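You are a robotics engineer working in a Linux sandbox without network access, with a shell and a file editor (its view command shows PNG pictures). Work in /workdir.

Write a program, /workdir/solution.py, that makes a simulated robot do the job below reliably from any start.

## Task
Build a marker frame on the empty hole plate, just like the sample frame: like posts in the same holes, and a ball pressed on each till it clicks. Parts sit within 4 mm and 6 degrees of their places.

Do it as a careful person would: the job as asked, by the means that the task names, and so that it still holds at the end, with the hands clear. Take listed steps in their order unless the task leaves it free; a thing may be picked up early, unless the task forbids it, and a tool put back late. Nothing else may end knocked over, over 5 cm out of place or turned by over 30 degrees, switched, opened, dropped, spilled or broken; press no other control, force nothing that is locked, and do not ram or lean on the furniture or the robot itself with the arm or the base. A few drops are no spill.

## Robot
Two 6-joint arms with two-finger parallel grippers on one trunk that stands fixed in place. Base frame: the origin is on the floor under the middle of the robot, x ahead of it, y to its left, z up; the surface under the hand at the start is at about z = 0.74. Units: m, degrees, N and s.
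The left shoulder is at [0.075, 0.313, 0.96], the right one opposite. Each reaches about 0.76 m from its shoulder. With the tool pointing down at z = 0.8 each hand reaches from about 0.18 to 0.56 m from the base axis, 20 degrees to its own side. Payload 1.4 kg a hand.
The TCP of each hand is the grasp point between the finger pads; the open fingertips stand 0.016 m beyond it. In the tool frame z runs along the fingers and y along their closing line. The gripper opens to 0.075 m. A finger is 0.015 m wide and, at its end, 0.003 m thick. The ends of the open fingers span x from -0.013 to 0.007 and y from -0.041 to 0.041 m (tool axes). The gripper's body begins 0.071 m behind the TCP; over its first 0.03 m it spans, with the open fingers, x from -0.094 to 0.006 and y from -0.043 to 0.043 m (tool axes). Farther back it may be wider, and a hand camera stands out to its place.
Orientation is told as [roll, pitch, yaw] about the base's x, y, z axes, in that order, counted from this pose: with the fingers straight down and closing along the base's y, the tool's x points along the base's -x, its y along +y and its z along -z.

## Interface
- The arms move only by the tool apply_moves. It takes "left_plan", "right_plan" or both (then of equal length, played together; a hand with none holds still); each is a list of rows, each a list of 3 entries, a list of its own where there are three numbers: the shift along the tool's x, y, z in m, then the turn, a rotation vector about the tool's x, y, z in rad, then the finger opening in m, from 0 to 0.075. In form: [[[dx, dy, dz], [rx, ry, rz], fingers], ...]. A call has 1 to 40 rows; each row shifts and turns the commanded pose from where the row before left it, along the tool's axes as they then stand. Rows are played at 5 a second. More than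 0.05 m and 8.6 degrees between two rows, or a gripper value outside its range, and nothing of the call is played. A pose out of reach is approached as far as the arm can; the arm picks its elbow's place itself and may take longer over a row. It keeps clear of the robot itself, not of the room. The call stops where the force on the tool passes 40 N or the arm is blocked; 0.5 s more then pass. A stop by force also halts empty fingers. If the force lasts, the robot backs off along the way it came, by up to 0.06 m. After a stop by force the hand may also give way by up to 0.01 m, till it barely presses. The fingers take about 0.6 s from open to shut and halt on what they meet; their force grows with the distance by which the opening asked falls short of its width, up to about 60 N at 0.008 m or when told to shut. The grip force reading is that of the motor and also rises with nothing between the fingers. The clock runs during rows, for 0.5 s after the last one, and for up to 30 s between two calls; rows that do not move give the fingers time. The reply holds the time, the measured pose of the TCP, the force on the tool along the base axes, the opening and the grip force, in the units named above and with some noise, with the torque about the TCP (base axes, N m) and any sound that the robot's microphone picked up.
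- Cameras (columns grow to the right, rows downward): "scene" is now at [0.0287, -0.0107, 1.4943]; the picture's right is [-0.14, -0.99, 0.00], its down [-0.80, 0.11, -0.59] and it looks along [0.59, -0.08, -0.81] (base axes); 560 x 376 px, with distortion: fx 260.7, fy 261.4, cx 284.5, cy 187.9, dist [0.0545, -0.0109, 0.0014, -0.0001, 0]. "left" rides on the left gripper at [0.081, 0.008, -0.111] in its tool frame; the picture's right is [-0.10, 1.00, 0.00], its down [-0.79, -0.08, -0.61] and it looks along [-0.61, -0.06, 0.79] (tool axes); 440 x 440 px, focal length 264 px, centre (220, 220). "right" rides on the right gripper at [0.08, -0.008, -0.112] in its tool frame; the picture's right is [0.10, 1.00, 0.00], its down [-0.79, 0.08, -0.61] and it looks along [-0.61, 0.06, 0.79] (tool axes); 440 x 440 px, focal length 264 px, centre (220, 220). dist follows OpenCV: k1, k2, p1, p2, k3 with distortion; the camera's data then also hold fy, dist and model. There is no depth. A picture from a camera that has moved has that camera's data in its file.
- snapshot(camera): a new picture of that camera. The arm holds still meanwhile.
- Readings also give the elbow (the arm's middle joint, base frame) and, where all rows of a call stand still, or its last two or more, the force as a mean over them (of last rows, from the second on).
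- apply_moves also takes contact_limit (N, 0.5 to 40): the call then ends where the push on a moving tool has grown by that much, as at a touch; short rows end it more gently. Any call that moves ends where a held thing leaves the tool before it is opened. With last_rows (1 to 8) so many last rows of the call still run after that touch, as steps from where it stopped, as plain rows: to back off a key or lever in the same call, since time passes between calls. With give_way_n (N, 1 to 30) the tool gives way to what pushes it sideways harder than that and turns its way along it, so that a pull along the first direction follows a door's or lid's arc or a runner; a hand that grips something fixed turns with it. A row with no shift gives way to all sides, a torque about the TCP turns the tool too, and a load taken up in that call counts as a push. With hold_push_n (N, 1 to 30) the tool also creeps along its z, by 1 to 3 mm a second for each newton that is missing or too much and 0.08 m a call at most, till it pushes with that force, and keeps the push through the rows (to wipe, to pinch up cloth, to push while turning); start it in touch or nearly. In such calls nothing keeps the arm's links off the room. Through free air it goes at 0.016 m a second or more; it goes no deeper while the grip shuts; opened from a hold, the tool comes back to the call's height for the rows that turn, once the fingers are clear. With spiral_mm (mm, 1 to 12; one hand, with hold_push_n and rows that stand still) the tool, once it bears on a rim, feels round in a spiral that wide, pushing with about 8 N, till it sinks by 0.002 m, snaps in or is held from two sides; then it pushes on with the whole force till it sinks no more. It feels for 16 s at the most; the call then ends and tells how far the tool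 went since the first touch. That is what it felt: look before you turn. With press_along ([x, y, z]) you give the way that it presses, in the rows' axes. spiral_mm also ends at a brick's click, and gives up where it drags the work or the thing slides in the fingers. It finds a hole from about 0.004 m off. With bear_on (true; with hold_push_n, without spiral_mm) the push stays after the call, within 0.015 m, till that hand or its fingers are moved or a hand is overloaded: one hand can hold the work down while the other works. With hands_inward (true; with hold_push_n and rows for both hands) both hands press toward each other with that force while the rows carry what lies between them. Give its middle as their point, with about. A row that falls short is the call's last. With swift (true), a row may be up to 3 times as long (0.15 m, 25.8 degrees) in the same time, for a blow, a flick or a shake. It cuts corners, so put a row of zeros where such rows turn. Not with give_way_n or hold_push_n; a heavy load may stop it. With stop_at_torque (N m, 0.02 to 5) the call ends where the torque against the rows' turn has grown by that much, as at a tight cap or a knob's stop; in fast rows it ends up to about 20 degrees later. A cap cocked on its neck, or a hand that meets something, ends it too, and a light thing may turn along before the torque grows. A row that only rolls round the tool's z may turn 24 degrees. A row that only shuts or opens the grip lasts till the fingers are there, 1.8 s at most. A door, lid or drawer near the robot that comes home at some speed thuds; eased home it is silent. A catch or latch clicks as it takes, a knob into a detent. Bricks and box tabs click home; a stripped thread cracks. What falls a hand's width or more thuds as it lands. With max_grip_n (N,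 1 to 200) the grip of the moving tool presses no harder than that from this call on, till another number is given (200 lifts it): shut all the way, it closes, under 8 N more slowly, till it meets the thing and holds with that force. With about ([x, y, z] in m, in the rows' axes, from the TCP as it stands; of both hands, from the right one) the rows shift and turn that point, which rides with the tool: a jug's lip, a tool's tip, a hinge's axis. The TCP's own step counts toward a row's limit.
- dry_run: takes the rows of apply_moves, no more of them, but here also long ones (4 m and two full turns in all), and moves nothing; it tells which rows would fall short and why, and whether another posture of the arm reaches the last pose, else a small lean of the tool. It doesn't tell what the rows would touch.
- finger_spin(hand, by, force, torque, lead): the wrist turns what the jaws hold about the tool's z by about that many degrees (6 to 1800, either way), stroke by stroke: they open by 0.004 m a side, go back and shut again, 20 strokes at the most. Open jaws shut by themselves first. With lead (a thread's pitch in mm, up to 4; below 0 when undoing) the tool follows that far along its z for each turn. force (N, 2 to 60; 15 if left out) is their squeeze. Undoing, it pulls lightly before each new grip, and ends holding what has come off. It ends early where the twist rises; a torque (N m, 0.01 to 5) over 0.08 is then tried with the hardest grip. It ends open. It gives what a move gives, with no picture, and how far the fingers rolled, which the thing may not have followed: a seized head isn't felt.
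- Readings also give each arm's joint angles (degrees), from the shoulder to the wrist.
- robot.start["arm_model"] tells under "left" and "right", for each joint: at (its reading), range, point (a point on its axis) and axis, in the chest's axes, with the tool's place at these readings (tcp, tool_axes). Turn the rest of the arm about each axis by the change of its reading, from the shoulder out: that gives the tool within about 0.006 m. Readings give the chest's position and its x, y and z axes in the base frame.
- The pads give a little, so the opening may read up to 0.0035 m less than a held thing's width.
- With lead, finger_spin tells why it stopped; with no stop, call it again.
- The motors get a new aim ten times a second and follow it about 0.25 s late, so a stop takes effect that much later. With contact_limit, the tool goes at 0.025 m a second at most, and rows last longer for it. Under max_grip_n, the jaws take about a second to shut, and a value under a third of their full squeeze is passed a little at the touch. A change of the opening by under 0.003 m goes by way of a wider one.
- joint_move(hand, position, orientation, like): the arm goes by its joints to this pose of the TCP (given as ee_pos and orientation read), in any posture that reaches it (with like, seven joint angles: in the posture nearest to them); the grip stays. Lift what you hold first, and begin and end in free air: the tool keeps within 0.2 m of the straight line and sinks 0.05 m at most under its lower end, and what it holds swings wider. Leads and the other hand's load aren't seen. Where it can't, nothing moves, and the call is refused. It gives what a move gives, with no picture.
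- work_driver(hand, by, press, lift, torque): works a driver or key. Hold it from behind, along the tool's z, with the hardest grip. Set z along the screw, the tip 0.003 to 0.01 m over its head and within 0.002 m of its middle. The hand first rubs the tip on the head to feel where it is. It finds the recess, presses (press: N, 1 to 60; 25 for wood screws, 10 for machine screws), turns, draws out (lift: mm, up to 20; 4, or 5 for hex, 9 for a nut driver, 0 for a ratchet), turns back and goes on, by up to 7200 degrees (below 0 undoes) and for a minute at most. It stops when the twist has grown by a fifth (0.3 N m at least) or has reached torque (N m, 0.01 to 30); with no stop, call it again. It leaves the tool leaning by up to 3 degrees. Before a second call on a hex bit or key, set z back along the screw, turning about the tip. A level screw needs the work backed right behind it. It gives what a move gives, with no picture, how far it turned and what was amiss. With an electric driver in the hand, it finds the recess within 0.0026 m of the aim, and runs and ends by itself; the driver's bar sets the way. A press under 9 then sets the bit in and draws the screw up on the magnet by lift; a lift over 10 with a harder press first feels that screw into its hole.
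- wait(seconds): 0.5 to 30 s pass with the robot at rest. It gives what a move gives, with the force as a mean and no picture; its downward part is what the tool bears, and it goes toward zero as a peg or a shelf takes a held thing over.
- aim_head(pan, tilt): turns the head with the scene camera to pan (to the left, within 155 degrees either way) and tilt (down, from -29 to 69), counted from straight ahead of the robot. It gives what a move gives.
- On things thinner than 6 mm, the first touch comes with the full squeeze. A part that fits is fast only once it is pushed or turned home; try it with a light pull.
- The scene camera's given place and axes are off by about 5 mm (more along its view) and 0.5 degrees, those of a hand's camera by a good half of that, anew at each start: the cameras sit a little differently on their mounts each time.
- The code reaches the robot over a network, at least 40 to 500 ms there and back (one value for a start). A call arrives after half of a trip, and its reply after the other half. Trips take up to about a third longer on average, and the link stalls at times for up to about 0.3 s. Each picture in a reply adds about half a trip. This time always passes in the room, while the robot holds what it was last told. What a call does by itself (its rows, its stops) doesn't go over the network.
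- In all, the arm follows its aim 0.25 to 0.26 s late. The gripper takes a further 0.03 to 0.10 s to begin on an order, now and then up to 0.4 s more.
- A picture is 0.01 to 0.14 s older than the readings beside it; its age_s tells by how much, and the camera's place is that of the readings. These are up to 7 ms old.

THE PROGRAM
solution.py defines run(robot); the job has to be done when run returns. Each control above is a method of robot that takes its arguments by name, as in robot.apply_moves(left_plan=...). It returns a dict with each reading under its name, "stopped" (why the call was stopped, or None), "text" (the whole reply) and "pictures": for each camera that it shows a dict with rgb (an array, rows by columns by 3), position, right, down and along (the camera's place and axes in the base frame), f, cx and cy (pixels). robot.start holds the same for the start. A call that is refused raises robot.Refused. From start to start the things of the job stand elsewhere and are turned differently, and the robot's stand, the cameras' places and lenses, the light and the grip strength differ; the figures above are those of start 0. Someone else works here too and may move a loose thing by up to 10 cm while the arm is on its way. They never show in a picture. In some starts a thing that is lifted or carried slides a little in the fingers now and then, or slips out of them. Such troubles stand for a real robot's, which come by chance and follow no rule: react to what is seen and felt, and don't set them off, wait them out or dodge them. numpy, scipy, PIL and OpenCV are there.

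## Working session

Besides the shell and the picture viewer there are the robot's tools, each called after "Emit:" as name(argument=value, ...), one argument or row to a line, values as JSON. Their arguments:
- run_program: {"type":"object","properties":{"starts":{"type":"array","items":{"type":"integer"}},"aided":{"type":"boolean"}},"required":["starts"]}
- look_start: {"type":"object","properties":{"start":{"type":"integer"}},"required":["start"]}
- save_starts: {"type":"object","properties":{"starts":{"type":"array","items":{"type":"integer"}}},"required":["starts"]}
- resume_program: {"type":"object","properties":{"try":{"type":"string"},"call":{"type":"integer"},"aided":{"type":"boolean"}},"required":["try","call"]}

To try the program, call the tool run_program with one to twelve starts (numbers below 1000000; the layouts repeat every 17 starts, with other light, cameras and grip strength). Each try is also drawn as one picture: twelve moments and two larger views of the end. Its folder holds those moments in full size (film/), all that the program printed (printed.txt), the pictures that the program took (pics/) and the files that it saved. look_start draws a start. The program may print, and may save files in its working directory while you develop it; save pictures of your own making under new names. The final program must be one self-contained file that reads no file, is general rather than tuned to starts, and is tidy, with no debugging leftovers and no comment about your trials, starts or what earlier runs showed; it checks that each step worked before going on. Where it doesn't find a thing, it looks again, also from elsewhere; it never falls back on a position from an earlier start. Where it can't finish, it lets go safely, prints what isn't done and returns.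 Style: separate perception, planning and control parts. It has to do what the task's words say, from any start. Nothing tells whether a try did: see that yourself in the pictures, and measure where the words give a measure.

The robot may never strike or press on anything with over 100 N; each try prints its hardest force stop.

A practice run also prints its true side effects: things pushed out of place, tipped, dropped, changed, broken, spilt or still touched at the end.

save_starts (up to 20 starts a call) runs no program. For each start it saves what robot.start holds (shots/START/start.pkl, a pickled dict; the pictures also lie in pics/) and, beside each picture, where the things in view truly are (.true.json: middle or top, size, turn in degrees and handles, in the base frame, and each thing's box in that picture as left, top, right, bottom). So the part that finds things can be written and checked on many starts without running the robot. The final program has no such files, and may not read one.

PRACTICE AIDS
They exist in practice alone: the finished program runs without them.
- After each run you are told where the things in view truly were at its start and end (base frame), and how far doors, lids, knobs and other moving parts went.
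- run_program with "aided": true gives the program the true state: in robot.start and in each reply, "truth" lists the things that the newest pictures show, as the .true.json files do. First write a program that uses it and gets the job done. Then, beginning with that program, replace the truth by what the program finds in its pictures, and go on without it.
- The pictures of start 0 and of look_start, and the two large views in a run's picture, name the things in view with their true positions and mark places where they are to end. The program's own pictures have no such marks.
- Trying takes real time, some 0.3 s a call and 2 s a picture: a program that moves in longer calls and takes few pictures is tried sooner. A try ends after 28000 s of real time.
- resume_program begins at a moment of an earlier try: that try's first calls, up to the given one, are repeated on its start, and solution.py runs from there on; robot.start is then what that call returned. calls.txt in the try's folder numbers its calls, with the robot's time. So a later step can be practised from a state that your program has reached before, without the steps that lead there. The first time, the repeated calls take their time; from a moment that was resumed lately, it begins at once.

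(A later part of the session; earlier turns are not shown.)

```bash
cd /workdir; sed -n 420,707p src/p2_see.py
```

```text
        ray = part.origin - eye
        shrink = kind.radius / norm(ray)
        limb = arc(part.origin - unit(ray) * kind.radius * shrink,
                   kind.radius * np.sqrt(1 - shrink ** 2), *across(unit(ray)),
                   np.arange(40) * 9 * DEG)
        neck = -np.sqrt(kind.radius ** 2 - SOCKET_RADIUS ** 2)
        sides, rim = cylinder_outline(eye, part, -kind.below, neck, SOCKET_RADIUS)
        inner = part.at((neck - kind.below) / 2)
        return [("any", *limb, part.origin), ("dark", *sides, inner),
                ("dark", *rim(-kind.below, viewpoint < -kind.below, whole), inner),
                ("dark", *rim(neck, False, whole[2:-2]), part.at(-2 * kind.below))]
    sides, rim = cylinder_outline(eye, part, 0, kind.body, kind.radius)
    over, under = viewpoint > kind.body, viewpoint < 0
    pieces = [(*sides, part.middle),
              (*rim(BEVEL, under, flanks if under else whole), part.middle),
              (*rim(kind.body - BEVEL, over, flanks if over else whole), part.middle)]
    return [(kind.colour, *piece) for piece in pieces]


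def clear_of_itself(eye, part, contrast, points):
    """Whether points of a ball's outline are not hidden by its own sphere or socket."""
    if part.kind is not BALL:
        return np.ones(len(points), bool)
    offsets = points - part.origin
    if contrast == "any":
        return angle_between(offsets, -part.axis) > 44 * DEG
    rays = unit(points - eye)
    behind = dot(offsets, rays)
    return (behind < -1 * MM) | (norm(offsets - rays * behind[:, None]) > BALL.radius + 1.2 * MM)


def find_edges(view, contrast, pixels, normals, reach):
    """Along each normal: how far off the strongest fitting edge lies, and if there is one."""
    steps = spread(reach + 1.5, 0.25)
    profile = sample(view.contrast[contrast], pixels[:, None] + normals[:, None] * steps[:, None])
    fall = profile[:, :-4] - profile[:, 4:]
    energy = norm(fall) if contrast == "any" else np.maximum(fall, 0)
    steps = steps[2:-2]
    peak = np.argmax(energy * np.exp(-0.5 * (steps / (reach + 0.5)) ** 2) * (np.abs(steps) <= reach), 1)
    strength = energy[np.arange(len(peak)), peak]
    weight = (np.clip(energy - 0.5 * strength[:, None], 0, None) + 1e-9) \
        * (np.abs(steps - steps[peak][:, None]) <= 1.5)
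    found = strength > (0.035 if contrast == "any" else 0.07)
    if contrast == "dark":
        within = pixels + normals * (steps[peak][:, None] - 2)
        found &= sample(view.likeness["dark"], within) > 0.6
    return weight @ steps / weight.sum(1), found


@dataclass(frozen=True)
class Doubt:
    """How far a guess may be off: across, sideways and along its axis, and in two leans."""
    shift: tuple
    lean: tuple


def fit_part(view, guess, doubt, sideways=None, start=None, reaches=(4, 2.5, 1.5)):
    """Fit a part's outline to the picture.  Returns it and the share of edges that agree."""
    sideways = across(guess.axis)[0] if sideways is None else sideways
    forth = unit(np.cross(sideways, guess.axis))
    frame = np.array([forth, np.cross(guess.axis, forth), guess.axis])
    shift, lean = np.array(doubt.shift), np.array(doubt.lean)
    viewpoint = dot(view.eye - guess.origin, guess.axis)

    def placed(values):
        return Part(guess.kind, guess.origin + (values[:3] * shift) @ frame,
                    unit(guess.axis + (values[3:5] * lean) @ frame[:2]))

    values = np.zeros(6)
    if start is not None:
        values[:3] = frame @ (start.origin - guess.origin) / shift
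        values[3:5] = frame[:2] @ start.axis / max(dot(start.axis, guess.axis), 0.3) / lean
    for reach in reaches:
        part = placed(values)
        seen, normals, usable, found = [], [], [], []
        for contrast, points, tangents, inner in outline(view.eye, part, viewpoint):
            pixels = view.project(points)
            normal = unit((view.project(points + 1e-4 * tangents) - pixels)[:, ::-1] * [1, -1])
            normal *= np.sign(dot(normal, pixels - view.project(inner)))[:, None]
            offset, there = find_edges(view, contrast, pixels, normal, reach)
            seen.append(pixels + normal * offset[:, None])
            normals.append(normal)
            found.append(there)
            shown = view.shows(points, 1.2 * MM) & clear_of_itself(view.eye, part, contrast, points)
            usable.append(shown & (there | (contrast != "dark")))
        seen, normals, usable, found = map(np.concatenate, (seen, normals, usable, found))
        good = usable & found
        if good.sum() < 6:
            return guess, 0.0

        def gaps(trial):
            points = np.vstack([piece[1] for piece in outline(view.eye, placed(trial), viewpoint)])
            fringe = 0.15 * trial[5] if guess.kind is BALL else COLOUR_FRINGE + 0.3 * trial[5]
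            return dot(view.project(points[good]) - seen[good], normals[good]) - fringe

        def misfit(trial):
            gap = gaps(trial)
            softened = gap / (1 + (gap / (0.35 * reach)) ** 2) ** 0.4
            return np.concatenate([softened / (0.2 * np.sqrt(good.sum() / 8)), trial])

        values = least_squares(misfit, values, diff_step=None, method="lm").x
    return placed(values), np.sum(np.abs(gaps(values)) < 0.7) / usable.sum()


def socket_axis(view, middle, plates):
    """A ball's axis, from where its black socket shows; and how plainly it shows."""
    ray = unit(middle - view.eye)
    first, second = across(ray)
    offsets = grid_of(*[spread(23 * MM, 1 * MM)] * 2)
    points = middle + offsets @ np.array([first, second])
    known = view.shows(points)
    on_ball = norm(offsets) < BALL.radius
    for plate in plates:
        for z in (TABLE_Z, PLATE_Z):
            known &= on_ball | ~covers(plate_middle(plate), PLATE_HALF, view.at_height(points, z), 3 * MM)
    evidence = (sample(view.likeness["dark"], view.project(points)) - 0.5) * known

    tilt, yaw = grid_of(np.array([30, 45, 60, 73, 85, 100, 120, 145, 170]), np.arange(0, 360, 6)).T * DEG
    tilt, yaw = np.r_[0, tilt], np.r_[0, yaw]
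    axes = heading(yaw) * np.sin(tilt)[:, None] + UP * np.cos(tilt)[:, None]
    pointing = -axes @ np.array([first, second]).T
    sine, cosine = norm(pointing)[:, None], (axes @ ray)[:, None]
    along = unit(pointing) @ offsets.T
    aside = (unit(pointing)[:, ::-1] * [1, -1]) @ offsets.T
    bulge = np.abs(cosine) * np.sqrt(np.maximum(SOCKET_RADIUS ** 2 - aside ** 2, 0))
    socket = ((np.abs(aside) < SOCKET_RADIUS) & (along > 10 * MM * sine - bulge)
              & (along < BALL.below * sine + bulge) & (~on_ball | (cosine > 0)))
    scores = socket @ evidence + 12 * (tilt == 0) + 4 * np.isclose(tilt, LYING_BALL_TILT)
    best = scores.argmax()
    return axes[best], scores[best]


def stud_end_first(view, post):
    """Turn a lying post's axis so that it runs from the broad foot to the thin stud."""
    def stub_width(end, outward):
        sideways = unit(np.cross(outward, end - view.eye))
        along, aside = np.meshgrid(np.linspace(7, 14, 8) * MM, spread(9 * MM, 0.5 * MM))
        points = end + along[..., None] * outward + aside[..., None] * sideways
        colours = sample(view.contrast["any"], view.project(points))
        ground = np.linspace(colours[:3].mean(0), colours[-3:].mean(0), len(colours))
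        return np.mean(np.minimum(norm(colours - ground), 0.15) * (np.abs(aside) < 4.5 * MM))

    top = post.at(post.kind.body)
    if stub_width(post.origin, -post.axis) >= stub_width(top, post.axis):
        return post
    return Part(post.kind, top, -post.axis)


def colour_cover(view, part):
    """The share of a post's body or a ball that shows its colour; NaN if it is hidden."""
    ray = unit(part.middle - view.eye)
    sideways = unit(np.cross(part.axis, ray)) * part.kind.radius
    lengthwise = np.cross(ray, sideways) if part.kind is BALL else part.axis * part.kind.body / 2
    pattern = grid_of(np.linspace(-0.7, 0.7, 7), [-0.4, 0, 0.4])
    points = part.middle + pattern @ np.array([lengthwise, sideways])
    shown = view.shows(points)
    if shown.mean() < 0.6:
        return np.nan
    return sample(view.likeness[part.kind.colour], view.project(points[shown])).mean()


def read_pattern(view, plate):
    """The kind of post in each hole of a finished frame."""
    pattern = {}
    for hole in range(len(HOLES)):
        scores = [colour_cover(view, seated(kind, plate, hole))
                  * colour_cover(view, seated(BALL, plate, hole, kind)) for kind in POSTS]
        if np.nan_to_num(scores).max() > 0.12:
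            pattern[hole] = POSTS[np.nanargmax(scores)]
    return pattern


def find_loose_parts(view, support, known, clutter):
    """The posts and balls that stand or lie about on the table."""
    ground = view.likeness["green"] + view.likeness["beige"]
    table = cv2.morphologyEx((view.likeness["green"] > 0.5).astype(np.uint8), cv2.MORPH_OPEN, np.ones((7, 7)))
    hull = cv2.convexHull(cv2.findNonZero(table))
    ring = heading(np.arange(16) * 22.5 * DEG) * 24 * MM
    parts = []
    for kind in (*POSTS, BALL):
        for score, part in spot_parts(view, kind, WORK_AREA, support, known):
            behind = view.at_height(part.middle, TABLE_Z)
            on_plate = support(BALL, behind) == PLATE_Z or support(BALL, part.middle) == PLATE_Z
            if (score > (0.55 if kind is BALL else 0.45)
                    and cv2.pointPolygonTest(hull, view.project(part.middle).tolist(), False) > 0
                    and (on_plate or sample(ground, view.project(part.middle + ring)).mean() > 0.3)
                    and not any(covers(pose, half, behind, 4 * MM) for pose, half in clutter)):
                parts.append(part)
    return parts


def find_fingertip(view, sign):
    """The pixel of one fingertip in front of the plain table, or None."""
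    tip = FINGER_TIP * [1, sign, 1] + [0, sign * view.opening / 2, 0]
    expected, root = view.project(view.tool.place(np.array([tip, tip + np.array([-5.5, 3 * sign, -20]) * MM])))
    forth = unit(expected - root)
    aside = forth[::-1] * [-1, 1]
    along, side = np.arange(-32, 24, 0.25), np.arange(-22, 22, 0.25)
    patch = sample(view.rgb, expected + along[:, None, None] * forth + side[:, None] * aside)[..., 1]
    finger, table = np.percentile(patch, 3), np.median(patch[-40:])
    labels = cv2.connectedComponents((patch < (finger + table) / 2).astype(np.uint8))[1]
    if table < 0.6 or not labels[0].any():
        return None
    rows, columns = np.nonzero(labels == np.bincount(labels[0][labels[0] > 0]).argmax())
    end = rows > rows.max() - 12
    if not 140 < end.sum() < 330 or rows.max() > len(along) - 16:
        return None
    return (expected + forth * (along[0] + 0.25 * (rows[end].mean() + 5))
            + aside * (side[0] + 0.25 * columns[end].mean()))


def camera_shift(view):
    """How far a hand's camera sits from its given place (tool frame), by the fingertips."""
    pixels = [find_fingertip(view, sign) for sign in (-1, 1)]
    if any(pixel is None for pixel in pixels):
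        return None
    rays = view.rays(np.array(pixels)) @ view.tool.rot
    span = np.array([0, view.opening + 2 * FINGER_TIP[Y], 0])
    depths = np.linalg.lstsq(np.stack([-rays[0], rays[1]], 1), span, rcond=None)[0]
    tips = rays * depths[:, None]
    shift = FINGER_TIP * [1, 0, 1] - tips.mean(0) - view.tool.inverse().place(view.eye)
    return shift if norm(tips[1] - tips[0] - span) < 1 * MM and norm(shift) < 14 * MM else None


# =============================================================================
# Perception: the arms' true poses
# =============================================================================

class Calibration:
    """A Kalman filter over both arms' errors and the plate's place, fed by plate sights."""
    SIGHT_NOISE = np.diag(np.repeat([0.6 * MM, 0.12 * DEG], 3) ** 2)

    def __init__(self):
        size = len(ArmModel.SPREAD)
        self.slots = {side: slice(i * size, (i + 1) * size) for i, side in enumerate(SIDES.values())}
        self.state = np.concatenate([ArmModel.typical(side).values for side in self.slots] + [np.zeros(3)])
        self.covariance = np.diag(np.concatenate([ArmModel.SPREAD] * 2 + [np.ones(3)]) ** 2)
        self.models = {}
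        self._publish()

    def _publish(self):
        self.models = {side: ArmModel(side, self.state[slot].copy()) for side, slot in self.slots.items()}

    @staticmethod
    def _plate_of(state):
        return level_pose(state[-3], state[-2], PLATE_Z, state[-1])

    @property
    def plate(self):
        return self._plate_of(self.state)

    def place_plate(self, pose, shift=10 * MM, swing=1.5 * DEG):
        """Start afresh from a rough pose of the plate."""
        self.state[-3:] = pose.pos[X], pose.pos[Y], pose.yaw
        self.covariance[-3:, :] = self.covariance[:, -3:] = 0
        self.loosen_plate(shift, swing)

    def loosen_plate(self, shift, swing):
        self.covariance[-3:, -3:] += np.diag([shift, shift, swing]) ** 2

    def learn(self, side, q, tool, sight):
        """Take in a sight of the plate, made with joints q while the tool was thought at tool."""
        plate_in_tool = tool.inverse() @ sight.pose

        def misfit(state):
            seen = ArmModel(side, state[self.slots[side]]).pose(q) @ plate_in_tool
            plate = self._plate_of(state)
            return np.concatenate([seen.pos - plate.pos, turn_vector(seen.rot @ plate.rot.T)])

        def slopes(state):
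            here = misfit(state)
            return here, np.array([misfit(state + step) - here for step in 1e-6 * np.eye(len(state))]).T / 1e-6

        noise = sight.covariance + self.SIGHT_NOISE
        error, slope = slopes(self.state)
        if error @ np.linalg.solve(slope @ self.covariance @ slope.T + noise, error) > 30:
            self.loosen_plate(30 * MM, 10 * DEG)
        state = self.state
        for _ in range(2):
            gain = self.covariance @ slope.T @ np.linalg.inv(slope @ self.covariance @ slope.T + noise)
            state = self.state - gain @ (error + slope @ (self.state - state))
            error, slope = slopes(state)
        keep = np.eye(len(state)) - gain @ slope
        self.covariance = keep @ self.covariance @ keep.T + gain @ noise @ gain.T
        self.state = state
        self._publish()
```

```bash
cd /workdir; cat src/p3_plan.py src/p4_ctrl.py
```

```text
# =============================================================================
# Planning: what is where, and room for the hand
# =============================================================================

@dataclass(frozen=True, eq=False)
class Block:
    """Something in the way: a rounded rectangle, from the floor up to its pose."""
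    pose: Pose
    half: np.ndarray
    radius: float = 0.0

    @classmethod
    def around(cls, part):
        radius = part.kind.radius
        low, high = part.at(radius - part.kind.below), part.at(part.kind.above - radius)
        middle, run = (low + high) / 2, high - low
        pose = level_pose(*middle[:2], max(low[Z], high[Z]) + radius, np.arctan2(run[Y], run[X]))
        return cls(pose, np.array([norm(run[:2]) / 2, 0]), radius)

    def gaps(self, points):
        local = (points - self.pose.pos) @ self.pose.rot
        x, y = np.abs(local[..., X]) - self.half[X], np.abs(local[..., Y]) - self.half[Y]
        beside = np.hypot(np.maximum(x, 0), np.maximum(y, 0)) - self.radius
        above = local[..., Z]
        return np.where(np.minimum(beside, above) > 0, np.hypot(beside, above), np.maximum(beside, above))


TABLE = Block(level_pose(0.57, 0, TABLE_Z, 0), np.array([0.5, 0.7]))
BACK_WALL = Block(level_pose(1.45, 0, 2, 0), np.array([0.5, 1.0]))


def least_gaps(blocks, poses, points):
    """For each pose and block, how near these points of the tool come to it."""
    placed = poses.place_all(points)
    reach = norm(points).max() + 0.05
    gaps = [block.gaps(placed).min(-1) if block.gaps(poses.pos).min() < reach
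            else np.full(poses.pos.shape[:-1], 0.05) for block in blocks]
    return np.stack(gaps, -1)


@lru_cache
def hand_points(opening):
    """Points on the skin of the fingers, the gripper's body and its camera."""
    half = []
    for z in np.array([16, 8, 1, -6, -16, -26, -37, -48, -60]) * MM:
        far, thickness = np.interp(z, FINGER_Z, FINGER_FAR_X), np.interp(z, FINGER_Z, FINGER_THICKNESS)
        xs = np.linspace(far, FINGER_NEAR_X, 2 + int((FINGER_NEAR_X - far) / (14 * MM)))
        half.append(grid_of(xs, opening / 2 + np.array([0, thickness]), [z]))
    half.append(grid_of(np.linspace(-94, 6, 7), [8, 26, 44], [-71]) * MM)
    half.append(grid_of([-94, 6], [8, 26, 44], [-90, -115, -145]) * MM)
    half.append(grid_of([30, 50], [8], [-135]) * MM)
    half.append(grid_of([62, 81, 100], [9, 27], [-130, -105]) * MM)
    half = np.vstack(half)
    return np.vstack([half, half * [1, -1, 1]])


def part_points(part):
    """Points on the skin of a part."""
    first, second = across(part.axis)
    ring = np.array([first, second, -first, -second]) * part.kind.radius
    heights = np.linspace(-part.kind.below, part.kind.body, 5)
    return (part.origin + heights[:, None, None] * part.axis + ring).reshape(-1, 3)


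@dataclass(frozen=True)
class Slot:
    """One part of the frame: a post in a hole, or the ball on that post."""
    kind: Kind
    hole: int
    post: Kind

    def __str__(self):
        return f"{self.kind.name} at {HOLE_NAMES[self.hole]}"

    def on(self, plate):
        return seated(self.kind, plate, self.hole, self.post)

    @property
    def base(self):
        return Slot(self.post, self.hole, self.post)


@dataclass(frozen=True)
class Layout:
    """Where everything on the table is."""
    plate: Pose
    fixtures: tuple    # blocks for the sample, the holders and other clutter
    holders: tuple
    loose: tuple
    filled: frozenset

    def parts(self):
        return [*self.loose, *(slot.on(self.plate) for slot in self.filled)]

    def blocks(self, but=None):
        parts = [part for part in self.parts() if part is not but]
        return [TABLE, BACK_WALL, Block(plate_middle(self.plate), PLATE_HALF), *self.fixtures,
                *map(Block.around, parts)]

    def support(self, kind, point):
        """The height of what a part at this place rests on."""
        if covers(plate_middle(self.plate), PLATE_HALF, point):
            return PLATE_Z
        if any(covers(holder, HOLDER_HALF, point) for holder in self.holders):
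            return TABLE_Z + HOLDER_HEIGHTS[kind is not BALL]
        return TABLE_Z


# =============================================================================
# Planning: grips and stances
# =============================================================================

SPINS = np.arange(0, 360, 10) * DEG
GRIP_TILTS = np.arange(-55, 61, 5) * DEG
CAMERA_IN_TOOL = np.array([81, 0, -111]) * MM
LOOK_LIFT = 55 * MM
IMPOSSIBLE = 1000.0


def pick_opening(kind):
    return 2 * kind.radius + 20 * MM


def grip_on(kind, tilt, lying):
    """A part in the tool frame, held so that the tool leans by tilt when it is upright."""
    axis = np.array([-np.sin(tilt), 0, -np.cos(tilt)])
    if kind is BALL:
        return Part(kind, np.array([1.5, 0, 8.5] if lying else [-1, 0, 4]) * MM, axis)
    pad = np.array([3.5, 0, 13] if lying else [2, 0, 10]) * MM
    inset = 6 * MM if lying else min(kind.body / 2 - 1 * MM, 16 * MM)
    return Part(kind, pad - axis * (kind.body - inset), axis)


def tool_poses(grip, part, spins):
    """The tool poses that put the gripped part where part is, at these spins about its axis."""
    upright = tool_rotation(np.arctan2(-grip.axis[X], -grip.axis[Z]), 0.0)
    upright = turn_between(upright @ grip.axis, UP) @ upright
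    rot = turn_between(UP, part.axis) @ turn_about(Z, spins) @ upright
    return Pose(rot, part.origin - rot @ grip.origin)


@dataclass(frozen=True)
class Stance:
    cost: float
    spin: float


def best_stance(model, grip, part, blocks, spins=SPINS):
    """The spin about a part's axis that gives the hand most ease, room and sight."""
    poses = tool_poses(grip, part, spins)
    q = model.joints(poses)
    possible = in_range(q) & in_range(model.joints(poses.shifted(LOOK_LIFT * UP)), 3 * DEG)
    possible &= poses.rot[:, Z, Z] < -0.4
    if not possible.any():
        return Stance(IMPOSSIBLE, 0.0)
    poses, q, spins = poses[possible], q[possible], spins[possible]
    gaps = least_gaps(blocks, poses, hand_points(pick_opening(part.kind)))
    wanted = np.array([18 * MM if block.radius else 10 * MM for block in blocks])
    crowding = np.sum((np.maximum(wanted - gaps, 0) / (5 * MM)) ** 2, -1)
    crowding[np.any(gaps < wanted / 7, -1)] = IMPOSSIBLE
    sight_lines = np.linspace([grip.tip, grip.origin], [CAMERA_IN_TOOL] * 2, 14)[2:].reshape(-1, 3)
    parts = [block for block in blocks if block.radius] or [BACK_WALL]
    hidden = 2 * ramp(least_gaps(parts, poses, sight_lines).min(-1), 9 * MM, 2 * MM)
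    strain = ((q[:, 5] / (80 * DEG)) ** 2 + ((q[:, 4] - np.pi / 2) / (45 * DEG)) ** 2
              + 1.5 * ramp(q[:, 2], 55 * DEG, 34 * DEG) + 30 * poses.rot[:, Z, Y] ** 2)
    costs = crowding + hidden + strain
    return Stance(min(costs.min(), IMPOSSIBLE), spins[costs.argmin()])


def tilt_cost(tilt, pressing):
    """Pressing is surest with the camera looking down on the work at a slant."""
    if not pressing:
        return (tilt / (45 * DEG)) ** 2
    return ((tilt - 12 * DEG) / (18 * DEG)) ** 2


def nearest_pose(grip, part, tool):
    """The tool pose that puts the gripped part where part is, turning least from tool."""
    rot = turn_between(tool.rot @ grip.axis, part.axis) @ tool.rot
    return Pose(rot, part.origin - rot @ grip.origin)


# =============================================================================
# Planning: paths
# =============================================================================

ROW_STEP, ROW_TURN = 22 * MM, 5 * DEG


def straight(start, end, step=ROW_STEP):
    """Poses on the straight way from start to end, without start."""
    swing = turn_vector(end.rot @ start.rot.T)
    count = int(np.ceil(max(norm(end.pos - start.pos) / step, norm(swing) / ROW_TURN, 1)))
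    shares = np.linspace(0, 1, count + 1)[1:, None]
    return Pose(turn(shares * swing) @ start.rot, start.pos + shares * (end.pos - start.pos))


def sweep(model, start, end):
    """Joint angles on the way from one pose to another, slowing toward the end."""
    first, last = model.joints(start), model.joints(end)
    rows = max(norm(end.pos - start.pos) / ROW_STEP, np.abs(last - first).max() / ROW_TURN)
    shares = np.linspace(0, 1, int(1.15 * rows) + 3)[1:, None]
    return first + (1 - (1 - shares) ** 1.5) * (last - first)


def route(model, start, end, blocks, points):
    """Joint angles that rise, cross and sink from start to end, as low as leaves room."""
    best = (-np.inf, None)
    for level in np.arange(min(start.pos[Z], end.pos[Z]), 1.0, 10 * MM):
        first, last = (pose.shifted(max(level - pose.pos[Z], 0) * UP) for pose in (start, end))
        crossing = sweep(model, first, last)
        path = [model.joints(straight(start, first))] if level > start.pos[Z] else []
        path += [crossing] + ([model.joints(straight(last, end, 15 * MM))] if level > end.pos[Z] else [])
        path = np.vstack(path)
        if not in_range(path, 6 * DEG).all():
            continue
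        halfway = (crossing + np.vstack([model.joints(first), crossing[:-1]])) / 2
        gap = least_gaps(blocks, model.pose(np.vstack([crossing, halfway])), points).min()
        if gap > best[0]:
            best = (gap, path)
        if gap > 22 * MM:
            break
    return best[1]


def park_pose(side):
    """Where a hand hides nothing from the head camera."""
    return Pose(tool_rotation(0.0, 20 * DEG * side), np.array([0.27, 0.42 * side, 0.96]))


def viewing_postures(model, plate, blocks, count):
    """Joint angles, as unlike each other as may be, from which the camera sees the plate."""
    tilt, swing, distance, aside = grid_of(np.array([0, 15, 30]) * DEG, spread(50 * DEG, 25 * DEG),
                                           [0.24, 0.29, 0.34], spread(20 * DEG, 20 * DEG)).T
    yaw = bearing(model.side, plate.pos) + swing
    slant = np.minimum(tilt + 18 * DEG, 45 * DEG)
    eye = plate.pos + distance[:, None] * (np.cos(slant)[:, None] * UP
                                           - np.sin(slant)[:, None] * heading(yaw + aside))
    rot = tool_rotation(tilt, yaw)
    poses = Pose(rot, eye - rot @ CAMERA_IN_TOOL)
    q = model.joints(poses)
    usable = in_range(q) & (least_gaps(blocks, poses, hand_points(FULL_OPENING)).min(-1) > 30 * MM)
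    usable &= poses.pos[:, X] > 0.25
    q = q[usable]
    if not len(q):
        return q
    traits = q * [3, 1.5, 1, 1.5, 1.5, 1]
    chosen = [norm(traits - traits.mean(0)).argmin()]
    while len(chosen) < min(count, len(q)):
        chosen.append(norm(traits[:, None] - traits[chosen]).min(1).argmax())
    return q[chosen[:1] + sorted(chosen[1:], key=lambda index: q[index, 5])]
# =============================================================================
# Control
# =============================================================================

class Setback(Exception):
    """A step did not work; the job has to look again and go on from there."""


JOINTS = np.arange(6)
JOINT_SETS = grid_of(*[[False, True]] * 6)
BACKLASH = np.array([0.13, 0.07, 0.0, 0.05, 0.12, 0.07]) * DEG
STIFFNESS = np.array([80.0, 80.0, 80.0, 10.0, 10.0, 10.0])


def fewest_joints(slopes, error):
    """Joint changes that mend a weighted error, leaving alone joints that would add more."""
    leverage = norm(slopes.T)
    best = (np.inf, None)
    for used in JOINT_SETS:
        part = slopes * used
        change = np.linalg.solve(part.T @ part + np.diag((0.15 * leverage) ** 2), part.T @ error)
        cost = (np.sum((part @ change - error) ** 2)
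                + np.sum(used * leverage ** 2 * ((0.06 * DEG) ** 2 + (0.15 * change) ** 2)))
        if cost < best[0]:
            best = (cost, change)
    return best[1]


class Arm:
    """One arm with its gripper and camera.  Poses given to it are true ones.

    Its joints are soft and stick.  Long moves therefore lead each joint by its
    friction, and fine ones are made of short pulses; both learn as they go.
    """

    def __init__(self, robot, name, calibration, table):
        self.robot, self.name, self.side = robot, name, SIDES[name]
        self.calibration = calibration
        self.lag = np.array([[0.35, 1.8, 1.15, 1.4, 1.05, 0.85],      # backward
                             [0.35, 1.3, 0.8, 1.3, 1.05, 0.85]]) * DEG    # forward
        self.breakaway = 0.3 * DEG + 1.1 * self.lag
        self.opening, self.held = FULL_OPENING, None
        self.slack = np.zeros(6)
        self._read(robot.start)
        self.aim = None
        picture = robot.start["pictures"][name]
        self.given_camera = self.camera = forward(self.q, self.side).inverse() @ camera_pose(picture)
        self.table = table

    @property
    def model(self):
        return self.calibration.models[self.side]

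    @property
    def pose(self):
        return self.model.pose(self.links)

    @property
    def links(self):
        """The joint angles beyond the gears' backlash."""
        return self.q - self.slack

    def _read(self, reply):
        rot = Rotation.from_euler("xyz", reply[self.name + "_orientation"], degrees=True).as_matrix()
        pose = Pose(rot @ TOOL_DOWN, np.array(reply[self.name + "_ee_pos"]))
        angles = np.delete(reply[self.name + "_joint angles"], 2) * DEG
        self.q = blend(angles, 0.04 * DEG, pose, 0.04 * DEG, self.side)
        self.width = reply[self.name + "_opening"]
        self.force = np.array(reply[self.name + "_force"])
        self.reply = reply

    def look(self):
        self.picture = self.robot.snapshot(camera=self.name)["pictures"][self.name]
        pose = camera_pose(self.picture) @ self.given_camera.inverse()
        self.q = blend(self.q, 0.08 * DEG, pose, 0.02 * DEG, self.side)
        return self.view()

    def view(self):
        """The last picture, placed by what is now known of the arm."""
        return View(self.picture, self.pose @ self.camera, self.table, self.pose, self.width)

    def wait(self, seconds=0.5):
        self._read(self.robot.wait(seconds=seconds))

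    def anchor(self):
        """Make the commanded pose known again by commanding one outright."""
        pose = forward(self.q, self.side)
        angles = Rotation.from_matrix(pose.rot @ TOOL_DOWN).as_euler("xyz", degrees=True)
        self._read(self.robot.joint_move(hand=self.name, position=pose.pos.tolist(),
                                         orientation=angles.tolist(),
                                         like=self.reply[self.name + "_joint angles"]))
        self.aim = pose

    def play(self, aims, opening=None, **options):
        """Command these joint angles, one row each; returns the reply's text."""
        if self.aim is None:
            self.anchor()
        self.opening = self.opening if opening is None else opening
        before, rows, poses = self.q, [], []
        last = self.aim
        for aim in np.clip(aims, JOINT_RANGE[0] - 7 * DEG, JOINT_RANGE[1] + 5 * DEG):
            goal = forward(aim, self.side)
            swing = turn_vector(last.rot.T @ goal.rot)
            count = int(max(norm(goal.pos - last.pos) / 0.0495, norm(swing) / (8.5 * DEG))) + 1
            shift = (goal.pos - last.pos) / count
            for _ in range(count):
                rows.append([(shift @ last.rot).tolist(), (swing / count).tolist(), float(self.opening)])
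                last = Pose(last.rot @ turn(swing / count), last.pos + shift)
                poses.append(last)
            last = goal
        text = ""
        for first in range(0, len(rows), 40):
            reply = self.robot.apply_moves(**{self.name + "_plan": rows[first:first + 40]}, **options)
            self._read(reply)
            text += reply["text"]
            self.aim = poses[:first + 40][-1]
            if reply["stopped"] or "out of reach" in reply["text"]:
                self.aim = None
                break
        driven = np.abs(np.array(aims) - before).max(0) > self.lag.min(0)
        self.slack = np.clip(self.slack + driven * (self.q - before), -BACKLASH, BACKLASH)
        return text

    def lead(self, way):
        return way * self.lag[(way > 0).astype(int), JOINTS]

    def follow(self, path, opening=None):
        """Move through these joint angles."""
        steps = np.diff(np.vstack([self.links, path]), axis=0)
        way = np.clip(steps / (0.08 * DEG), -1, 1)
        aims = path + self.lead(way) + way * BACKLASH
        self.play(np.vstack([aims, aims[-1]]), opening)
        if self.aim is None:
            raise Setback(f"the {self.name} arm was stopped: {self.reply['stopped']}")
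        sure = (np.abs(steps[-2:].sum(0)) > 0.5 * DEG) & (np.abs(way[-2:].mean(0)) > 0.99)
        row = (way[-1] > 0).astype(int)
        seen = np.clip((aims[-1] - self.q) * way[-1], 0.5 * self.lag[row, JOINTS], 1.6 * self.lag[row, JOINTS])
        self.lag[row, JOINTS] += 0.3 * sure * (seen - self.lag[row, JOINTS])

    def go_straight(self, pose, opening=None, step=12 * MM):
        path = self.model.joints(straight(self.pose, pose, step))
        if not in_range(path, 6 * DEG).all():
            raise Setback(f"the {self.name} arm does not reach")
        self.follow(path, opening)

    def travel(self, pose, blocks, opening=None):
        points = hand_points(self.opening if self.held is None else 2 * self.held.kind.radius)
        if self.held is not None:
            points = np.vstack([points, part_points(self.held)])
        path = route(self.model, self.pose, pose, blocks, points)
        if path is None:
            raise Setback(f"the {self.name} arm finds no way")
        self.follow(path, opening)

    def pulse(self, change, learn=True):
        """Shift the joints by a small change, with a short push past their friction."""
        way = np.sign(change)
        row = (way > 0).astype(int)
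        change = change + way * BACKLASH - self.slack * np.abs(way)
        count = 1 + int(np.abs(change).max() > 0.6 * DEG) + int(np.abs(change).max() > 1.5 * DEG)
        gain = (0.33, 0.65, 0.85)[count - 1]
        start = self.q
        push = way * self.breakaway[row, JOINTS] * (1, 0.92, 0.85)[count - 1] + change / gain
        text = self.play([start] + [start + push] * count + [start + change])
        if learn and count == 1:
            short = (change - (self.q - start)) * way / gain
            self.breakaway[row, JOINTS] += np.clip(0.5 * short, -0.3 * DEG, 0.3 * DEG)
        return text

    def error(self, goal, point, tolerance, lean):
        """How a point of the tool, and the tool's turn, miss the goal, in tolerances."""
        weights = np.zeros((6, 6))
        weights[:3, :3] = turn_about(Z, -np.arctan2(goal.rot[Y, Y], goal.rot[X, Y])) / np.array(tolerance)[:, None]
        weights[3:, 3:] = np.diag([1, 1, 0.5]) / lean
        miss = np.concatenate([goal.place(point) - self.pose.place(point), turn_vector(goal.rot @ self.pose.rot.T)])
        return weights @ jacobian(self.q, self.side, point), weights @ miss

    def settle(self, goal, point, tolerance, lean=1.5 * DEG, tries=7):
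        """Pulse until a point of the tool is within tolerance (sideways, forth, up) of the goal."""
        for _ in range(tries):
            slopes, miss = self.error(goal, point, tolerance, lean)
            change = fewest_joints(slopes, miss)
            if np.abs(miss).max() < 1 or not change.any():
                break
            self.pulse(change)
        return np.abs(self.error(goal, point, tolerance, lean)[1]).max() < 1.5

    def set_fingers(self, opening):
        self.play([self.q] * 2, opening)

    def push(self, change, point, force):
        """Move by a small change and then bear with this force at a point of the tool."""
        torque = jacobian(self.q, self.side, point)[:3].T @ force
        extra = change + torque / STIFFNESS
        aim = self.q + extra + self.lead(np.clip(extra / (0.3 * DEG), -1, 1))
        return self.play([self.q + 0.6 * (aim - self.q), aim, aim, aim])
```

```bash
cd /workdir; cat src/p5_job.py dev/exp1.py dev/wrap.py dev/rp.py; cat solution.py
```

```text
# =============================================================================
# The job
# =============================================================================

HEAD_TILT = 55


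class Job:
    def __init__(self, robot):
        self.robot = robot
        self.calibration = Calibration()
        pictures = robot.start["pictures"]
        colours = {name: table_colour(picture["rgb"]) for name, picture in pictures.items()}
        usual = next((colour for colour in colours.values() if colour is not None), 140 * TABLE_COLOUR)
        self.arms = [Arm(robot, name, self.calibration, usual if colours[name] is None else colours[name])
                     for name in SIDES]
        self.head_shift = np.zeros(3)
        self.sample, self.slots, self.layout = None, [], None

    # ------------------------------------------------------------- looking round

    def head_view(self):
        picture = self.robot.snapshot(camera="scene")["pictures"]["scene"]
        return View(picture, camera_pose(picture).shifted(self.head_shift), table_colour(picture["rgb"]))

    def park(self, arm):
        blocks = [TABLE] if self.layout is None else self.layout.blocks()
        arm.travel(park_pose(arm.side), blocks)

    def survey(self):
        view = self.head_view()
        plates = find_plates(view)
        if self.sample is None:
            patterns = [read_pattern(view, plate) for plate in plates]
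            index = int(np.argmax([len(pattern) for pattern in patterns]))
            self.sample = plates[index]
            for hole, kind in patterns[index].items():
                self.slots += [Slot(kind, hole, kind), Slot(BALL, hole, kind)]
            self.calibration.place_plate(plates[1 - index])
        plates.sort(key=lambda plate: norm(plate.pos - self.sample.pos))
        self.sample, plate = plates
        self.seen_plate = plate
        holders = find_holders(view)
        clutter = find_bulky_things(view)
        filled = frozenset() if self.layout is None else self.layout.filled
        models = [slot.on(self.sample) for slot in self.slots]
        fixtures = [Block(plate_middle(self.sample), PLATE_HALF), *map(Block.around, models),
                    *(Block(holder.shifted(8 * MM * UP), HOLDER_HALF) for holder in holders),
                    *(Block(*patch) for patch in clutter)]
        layout = Layout(self.calibration.plate, tuple(fixtures), tuple(holders), (), filled)
        known = models + [slot.on(plate) for slot in filled]
        loose = find_loose_parts(view, layout.support, known, clutter)
        self.layout = replace(layout, loose=tuple(loose))

    def find_camera(self, arm):
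        shifts = []
        for yaw in (0, -20, -35, 15, -50):
            arm.travel(Pose(tool_rotation(0.0, arm.side * yaw * DEG), np.array([0.3, 0.38 * arm.side, 0.9])),
                       self.layout.blocks())
            arm.look()
            colour = table_colour(arm.picture["rgb"])
            arm.table = arm.table if colour is None else colour
            shift = camera_shift(arm.view())
            print("shift", None if shift is None else shift * 1000)
            if shift is not None:
                if any(norm(shift - other) < 1 * MM for other in shifts):
                    shifts = [shift]
                    break
                shifts.append(shift)
        if shifts:
            arm.camera = arm.given_camera.shifted(np.median(shifts, axis=0))

    def sight_plate(self, arm, rough=False):
        """Learn from the plate in the arm's last picture; returns it as this arm now sees it."""
        view = arm.view()
        sight = None if rough else track_plate(view, self.calibration.plate)
        sight = sight or locate_plate(view, self.calibration.plate, 30 * MM)
        if sight is None:
            return None
        in_tool = view.tool.inverse() @ sight.pose
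        print("   plate", sight.rings, (sight.pose.pos - self.calibration.plate.pos) * 1000, turn_vector(sight.pose.rot @ self.calibration.plate.rot.T) / DEG)
        self.calibration.learn(arm.side, arm.links, view.tool, sight)
        self.layout = replace(self.layout, plate=self.calibration.plate)
        return arm.pose @ in_tool

    def calibrate(self, arm):
        self.find_camera(arm)
        for index, q in enumerate(viewing_postures(arm.model, self.layout.plate, self.layout.blocks(), 6)):
            arm.travel(arm.model.pose(q), self.layout.blocks())
            arm.look()
            self.sight_plate(arm, index < 3)
        self.park(arm)

    def prepare(self):
        for arm in self.arms:
            self.park(arm)
        self.robot.aim_head(pan=0, tilt=HEAD_TILT)
        self.survey()
        for arm in self.arms:
            self.calibrate(arm)
        self.head_shift = self.head_shift + self.calibration.plate.pos - self.seen_plate.pos
        self.survey()
from main import *
from wrap import *
np.set_printoptions(precision=2,suppress=True,linewidth=200)
def state(arm,tag,goal=None,point=np.zeros(3)):
    r=arm.reply
    e='' if goal is None else f'err {(arm.pose.place(point)-goal.place(point))*1000} rot {turn_vector(arm.pose.rot@goal.rot.T)/DEG}'
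    extra={k:v for k,v in r.items() if not k.startswith(('left','right','chest','head')) and k not in('t','text','pictures','truth','arm_model') and v}
    print(f'[{arm.robot.n}] {tag} F={arm.force} w={arm.width*1000:.1f} {e} {extra or ""}')
def show(p): return f'{p.kind.name} {p.origin*1000} ax {p.axis}'
def pick(job,arm,part,grip):
    st=best_stance(arm.model,grip,part,job.layout.blocks(part));print('stance',st.cost,st.spin/DEG)
    goal=tool_poses(grip,part,st.spin)
    arm.travel(goal.shifted(LOOK_LIFT*UP),job.layout.blocks(),opening=pick_opening(part.kind)+6*MM)
    v=arm.look();sc,p=spot_part(v,part.kind,part.middle,14*MM,0.7*MM,job.layout.support,v.likeness[part.kind.colour])
    D=Doubt((4*MM,4*MM,0.05*MM),(0.1*DEG,0.1*DEG));D2=Doubt((6*MM,6*MM,6*MM),(0.1*DEG,0.1*DEG))
    def see(v,p):
        p2,ag=fit_part(v,p,D);print('seen',ag,show(p2),'free z',fit_part(v,p2,D2)[0].origin[Z]*1000);return Part(p.kind,np.r_[p2.origin[:2],p.origin[Z]])
    p=see(v,p);goal=nearest_pose(grip,p,goal)
    arm.go_straight(goal.shifted(1*MM*UP),step=12*MM);state(arm,'at',goal)
    for k in range(3):
        p=see(arm.look(),p);goal=nearest_pose(grip,p,goal)
        if np.abs(arm.error(goal,np.zeros(3),(0.9*MM,1.5*MM,1.2*MM),1.5*DEG)[1]).max()<1:break
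        ok=arm.settle(goal,np.zeros(3),(0.7*MM,1.2*MM,1*MM));state(arm,f'settled {ok}',goal)
    held0=p.moved(arm.pose.inverse());print('before',show(held0))
    arm.set_fingers(0.0);state(arm,'shut',goal)
    arm.held=Part(p.kind,held0.origin*[1,0,1],unit(held0.axis*[1,0,1]))
    g=goal.shifted(22*MM*UP);arm.go_straight(g,step=5*MM);state(arm,'lift',g)
    job.layout=replace(job.layout,loose=tuple(q for q in job.layout.loose if q is not part))
H=Doubt((1*MM,1*MM,0.05*MM),(0.1*DEG,0.1*DEG))
def aim(job,arm,slot,first=False):
    arm.look();pl=job.sight_plate(arm);v=arm.view()
    h,ag=fit_part(v,arm.held.moved(arm.pose),H,arm.pose.rot[:,Y]);print('   held',ag,show(h.moved(arm.pose.inverse())))
    if first:arm.held=h.moved(arm.pose.inverse())
    if slot.kind is BALL:
        p,ag=fit_part(v,slot.base.on(pl),Doubt((1*MM,1*MM,0.05*MM),(2*DEG,2*DEG)));print('   post',ag,show(p.moved(pl.inverse())))
    return nearest_pose(arm.held,slot.on(pl),arm.pose)
def hover(job,arm,slot,off=np.zeros(3),far=True):
    k=slot.kind
    if far:
        target=slot.on(job.layout.plate);st=best_stance(arm.model,arm.held,target,job.layout.blocks());print('stance',st.cost,st.spin/DEG)
        goal=tool_poses(arm.held,target,st.spin)
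        arm.travel(goal.shifted((k.stroke+20*MM)*UP),job.layout.blocks())
        goal=aim(job,arm,slot,True);arm.go_straight(goal.shifted(off+(k.stroke+4*MM)*UP),step=6*MM)
    for i in range(3):
        goal=aim(job,arm,slot);g=goal.shifted(off+(k.stroke+2.5*MM)*UP);state(arm,'seen',g,arm.held.tip)
        if np.abs(arm.error(g,arm.held.tip,(0.5*MM,0.5*MM,1.5*MM),1.5*DEG)[1]).max()<1:break
        ok=arm.settle(g,arm.held.tip,(0.4*MM,0.4*MM,1.2*MM))
    return goal
def sink(job,arm,slot,goal,off=np.zeros(3),n=5):
    tip=arm.held.tip
    for i in range(n):
        left=(arm.pose.place(tip)-goal.place(tip))[Z]
        if left<1*MM:break
        g=goal.shifted(off+max(left-4.5*MM,0)*UP)
        arm.pulse(fewest_joints(*arm.error(g,tip,(0.4*MM,0.4*MM,1.5*MM),1.5*DEG)),learn=False);state(arm,'pulse',goal,tip)
    goal=aim(job,arm,slot);state(arm,'SUNK',goal,tip);return goal
def press(job,arm,slot,goal,forces=(3,10,18)):
    tip=arm.held.tip
    for F in forces:
        arm.push(np.zeros(6),tip,-F*UP);state(arm,f'push {F}',goal,tip)
    arm.play([arm.q]*2);state(arm,'relax',goal,tip)
    goal=aim(job,arm,slot);state(arm,'PRESSED',goal,tip);return goal
def leave(job,arm,slot,goal):
    arm.set_fingers(pick_opening(slot.kind));arm.held=None
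    arm.go_straight(goal.shifted(45*MM*UP));arm.look();pl=job.sight_plate(arm)
    p,ag=fit_part(arm.view(),slot.on(pl),Doubt((1*MM,1*MM,4*MM),(2*DEG,2*DEG)));print('result',ag,show(p.moved(pl.inverse())))
    job.layout=replace(job.layout,filled=job.layout.filled|{slot})
    print([t for t in arm.robot.truth if t['name'].endswith(slot.kind.name) and norm(np.array(t['centre'][:2])-goal.pos[:2])<0.03 or t['name']=='hole plate'])
def main(R):
    job=Job(R);job.prepare()
    L,Rr=job.arms
    for hole in (5,8,0):
        slot=[s for s in job.slots if s.hole==hole and s.kind is not BALL][0]
        part=min([p for p in job.layout.loose if p.kind is slot.kind],key=lambda p:p.origin[0])
        pick(job,L,part,grip_on(part.kind,15*DEG,False))
        goal=sink(job,L,slot,hover(job,L,slot))
        goal=press(job,L,slot,goal)
        leave(job,L,slot,goal)
    job.park(L)
    slot=[s for s in job.slots if s.hole==0 and s.kind is BALL][0]
    part=min([p for p in job.layout.loose if p.kind is BALL],key=lambda p:norm(p.origin[:2]-[0.43,-0.17]))
    pick(job,Rr,part,grip_on(BALL,15*DEG,False))
    goal=sink(job,Rr,slot,hover(job,Rr,slot),n=4)
    goal=press(job,Rr,slot,goal,(3,8,14,20,28));leave(job,Rr,slot,goal)
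    print(L.breakaway/DEG,Rr.breakaway/DEG)
import pickle,glob,cv2,os,numpy as np
class Refused(Exception): pass
def load(run):
    L=pickle.load(open(run+'/log.pkl','rb'));out=[]
    for n,k,r in L:
        out.append((n,k,r))
    return out
def pack(r):
    if not isinstance(r,dict) or not r.get('pictures'): return r
    return dict(r,pictures={c:dict(p,rgb=cv2.imencode('.png',p['rgb'],[cv2.IMWRITE_PNG_COMPRESSION,1])[1]) for c,p in r['pictures'].items()})
def unpack(r):
    if not isinstance(r,dict) or not r.get('pictures'): return r
    return dict(r,pictures={c:dict(p,rgb=cv2.imdecode(p['rgb'],1)) for c,p in r['pictures'].items()})
class End(BaseException): pass
class Rec:
    """Records calls; replays the first `upto` calls of an earlier log."""
    def __init__(S,robot,run=None,upto=None):
        S.robot=robot;S.Refused=robot.Refused if robot else Refused
        S.old=load(run) if run else []
        if upto is not None:S.old=S.old[:upto+1]
        S.start=unpack(S.old[0][2]) if S.old else robot.start
        S.log=[('start',{},pack(dict(S.start)))];S.truth=None
    @property
    def n(S): return len(S.log)-1
    def __getattr__(S,name):
        def f(**k):
            if len(S.log)<len(S.old):
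                n,k0,r=S.old[len(S.log)]
                if n!=name: raise End(f'replay diverged at {len(S.log)}: {n} vs {name}')
                S.log.append((n,k0,r));r=unpack(r)
                if isinstance(r,str): raise S.Refused(r)
            else:
                if S.robot is None: raise End('end of log')
                try: r=getattr(S.robot,name)(**k)
                except S.Refused as e:
                    S.log.append((name,k,str(e)));raise
                S.log.append((name,k,pack(r)))
            if r.get('truth') is not None:S.truth=r['truth']
            return r
        return f
    def save(S): pickle.dump(S.log,open('log.pkl','wb'))
"""Replay a run offline with current code, collecting views and fits."""
import sys,glob,io,contextlib;sys.path.insert(0,'/workdir/dev')
import main,wrap
from main import *
np.set_printoptions(precision=2,suppress=True,linewidth=200)
def rundir(r): return sorted(glob.glob(f'/workdir/runs/{r}*'))[0]
def draw(view,parts,centre,half=45,sc=4,plate=None,gain=1.0):
    c=view.project(centre).round().astype(int)
    M=np.array([[-sc,0,(half+c[0])*sc],[0,-sc,(half+c[1])*sc]],float)
    if view.tool is None: M=np.array([[sc,0,(half-c[0])*sc],[0,sc,(half-c[1])*sc]],float)
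    im=cv2.warpAffine(np.clip(view.rgb[...,::-1]*150*gain,0,255).astype(np.uint8),M,(2*half*sc,)*2,flags=cv2.INTER_CUBIC)
    def pts(P,col):
        for u in view.project(P)@M[:,:2].T+M[:,2]: cv2.circle(im,tuple(int(x) for x in np.clip(u*16,-1e6,1e6)),16,col,-1,cv2.LINE_AA,4)
    for p,col in zip(parts,[(0,255,0),(255,0,255),(255,255,0)]*9):
        for piece in outline(view.eye,p,dot(view.eye-p.origin,p.axis)): pts(piece[1],col)
        if p.kind is not BALL: pts(arc(p.tip,4*MM,*across(p.axis),np.arange(12)*30*DEG)[0],col)
    if plate is not None: pts(plate.place((HOLES[:,None]+heading(np.arange(12)*30*DEG)*RING_RADIUS).reshape(-1,3)),(0,0,255))
    return im
def sheet(ims,cols,out='/workdir/dev/v/m.png'):
    ims=list(ims)
    while len(ims)%cols:ims.append(ims[0]*0)
    cv2.imwrite(out,np.vstack([np.hstack(ims[i:i+cols]) for i in range(0,len(ims),cols)]))
import sys; sys.path.insert(0,'/workdir/dev')
import exp2,wrap
def run(robot):
    R=wrap.Rec(robot)
    try: exp2.main(R)
    finally: R.save()
```

View /workdir/start0/pics/000_scene.png

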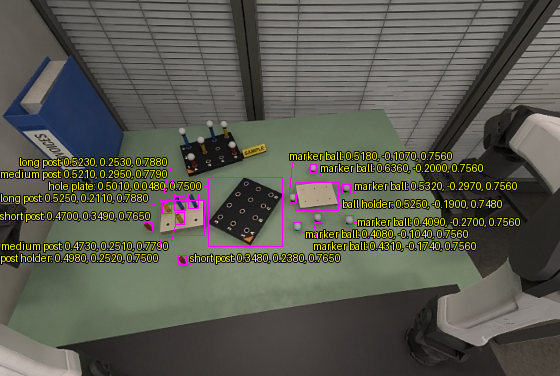

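```bash
cd /workdir; cat dev/t_plan.py dev/t_scene.py; ls runs/011_start0 runs/011_start0/film | head -50; cat shots/0/pics/*scene*.true.json | head -c 2500
```

```text
import sys,time;sys.path.insert(0,'/workdir/dev')
from main import *
import pickle
np.set_printoptions(precision=3,suppress=True,linewidth=200)
for run in ('005_start0','005_start2','005_start8','005_start13'):
    L=pickle.load(open(f'runs/{run}/log.pkl','rb'))
    class R:
        start=L[0][2]
        def snapshot(s,camera):return L[3][2]
    j=Job(R());t0=time.time();j.survey();print(time.time()-t0,[str(s) for s in j.slots[::2]],[p.kind.name[0] for p in j.layout.loose],[(b.pose.pos,b.half) for b in j.layout.fixtures[15:]])
    for a in j.arms:
        t0=time.time();V=viewing_poses(a.model,j.layout.plate,j.layout.blocks(),6);print([v.pos for v in V],time.time()-t0)
        p=route(a.model,park_pose(a.side),V[0],j.layout.blocks(),hand_points(0.075));print(len(p),time.time()-t0)
import sys,pickle,json,time;sys.path.insert(0,'/workdir/dev')
from main import *
np.set_printoptions(precision=1,suppress=True,linewidth=200)
for i in map(int,sys.argv[1:]):
    s=pickle.load(open(f'shots/{i}/start.pkl','rb'));P=s['pictures']['scene'];T=json.load(open(f'shots/{i}/pics/000_scene.true.json'))['things']
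    t0=time.time();v=View(P,camera_pose(P),table_colour(P['rgb']))
    pl=find_plates(v);ho=find_holders(v);bu=find_bulky_things(v)
    print(i,'plates',[(np.round(plate_middle(p).pos[:2],3).tolist(),round(p.yaw/DEG)) for p in pl],T[0]['centre'],T[0]['yaw'],'holders',[(np.round(p.pos[:2],3).tolist(),round(p.yaw/DEG)) for p in ho],'bulk',[(np.round(p.pos[:2],2).tolist(),(h*1000).round().tolist()) for p,h in bu],round(time.time()-t0,1))
    def support(kind,p): return TABLE_Z+((0.012 if kind is BALL else 0.02) if any(covers(h,HOLDER_HALF,p) for h in ho) else 0)
    o=''
    for k in POSTS+(BALL,):
        for sc,p in spot_parts(v,k,WORK_AREA,support):
            if any(covers(plate_middle(q),PLATE_HALF,p.origin,0.06) for q in pl if q.pos[0]>0.7):continue
            e=[(norm(np.array(t['centre'][:2])-p.middle[:2])*1000) for t in T if t['name'].endswith(k.name)]
            o+=f"{k.name[0]}{'' if p.upright else 'L'}:{sc:.2f}/{min(e+[999]):.0f} "
    print('   ',o,len(T)-3,round(time.time()-t0,1))
runs/011_start0:
calls.txt
film
film.png
log.pkl
pics
printed.txt
solution.py

runs/011_start0/film:
00_0s.png
01_20s.png
02_43s.png
03_67s.png
04_89s.png
05_109s.png
06_125s.png
07_150s.png
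08_177s.png
09_209s.png
10_246s.png
11_285s.png
{"time_s": 0.0, "things": [{"name": "hole plate", "centre": [0.501, 0.048, 0.75], "size": [0.204, 0.154, 0.02], "yaw": -36.0, "tilt": 0, "foot_top_z": [0.74, 0.76], "box": [208, 177, 282, 246]}, {"name": "short post", "centre": [0.348, 0.238, 0.765], "size": [0.013, 0.013, 0.05], "yaw": -143.0, "tilt": 0, "foot_top_z": [0.74, 0.79], "box": [178, 255, 186, 264]}, {"name": "short post", "centre": [0.47, 0.349, 0.765], "size": [0.013, 0.013, 0.05], "yaw": -22.0, "tilt": 0, "foot_top_z": [0.74, 0.79], "box": [143, 222, 152, 231]}, {"name": "medium post", "centre": [0.473, 0.251, 0.779], "size": [0.013, 0.013, 0.068], "yaw": -87.0, "tilt": 0, "foot_top_z": [0.745, 0.813], "box": [175, 212, 184, 224]}, {"name": "medium post", "centre": [0.521, 0.295, 0.779], "size": [0.013, 0.013, 0.068], "yaw": -87.0, "tilt": 0, "foot_top_z": [0.745, 0.813], "box": [162, 201, 171, 213]}, {"name": "long post", "centre": [0.525, 0.211, 0.788], "size": [0.013, 0.013, 0.086], "yaw": -87.0, "tilt": 0, "foot_top_z": [0.745, 0.831], "box": [188, 193, 198, 208]}, {"name": "long post", "centre": [0.523, 0.253, 0.788], "size": [0.013, 0.013, 0.086], "yaw": -87.0, "tilt": 0, "foot_top_z": [0.745, 0.831], "box": [174, 196, 185, 210]}, {"name": "marker ball", "centre": [0.408, -0.104, 0.756], "size": [0.024, 0.024, 0.032], "yaw": 20.0, "tilt": 0, "foot_top_z": [0.74, 0.772], "box": [293, 222, 301, 231]}, {"name": "marker ball", "centre": [0.518, -0.107, 0.756], "size": [0.024, 0.024, 0.032], "yaw": -175.0, "tilt": 0, "foot_top_z": [0.74, 0.772], "box": [289, 193, 296, 202]}, {"name": "marker ball", "centre": [0.636, -0.2, 0.756], "size": [0.024, 0.024, 0.032], "yaw": 129.0, "tilt": 0, "foot_top_z": [0.74, 0.772], "box": [310, 164, 316, 172]}, {"name": "marker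 ball", "centre": [0.409, -0.27, 0.756], "size": [0.024, 0.024, 0.032], "yaw": -151.0, "tilt": 0, "foot_top_z": [0.74, 0.772], "box": [345, 215, 353, 225]}, {"name": "marker ball", "centre": [0.532, -0.297, 0.756], "size": [0.024, 0.024, 0.032], "yaw": -126.0, "tilt": 0, "foot_top_z": [0.74, 0.772], "box": [342, 184, 350, 193]}, {"name": "marker ball", "centre": [0.431, -0.174, 0.756], "size": [0.024, 0.024, 0.032], "yaw": -30.0, "tilt": 0, "foot_top_z": [0.74, 0.772], "box": [313, 213, 321, 222]}, {"name": "post holder", "centre": [0.498, 0.252, 0.75], "size": [0.128, 0.094, 0.02], "yaw": -87.0, "tilt": 0, "foot_top_z": [0.74, 0.76], "box": [159, 200, 204, 235]}, {"name": "ball holder", "centre": [0.525, -0.19, 0.748], "size": [0.128, 
```

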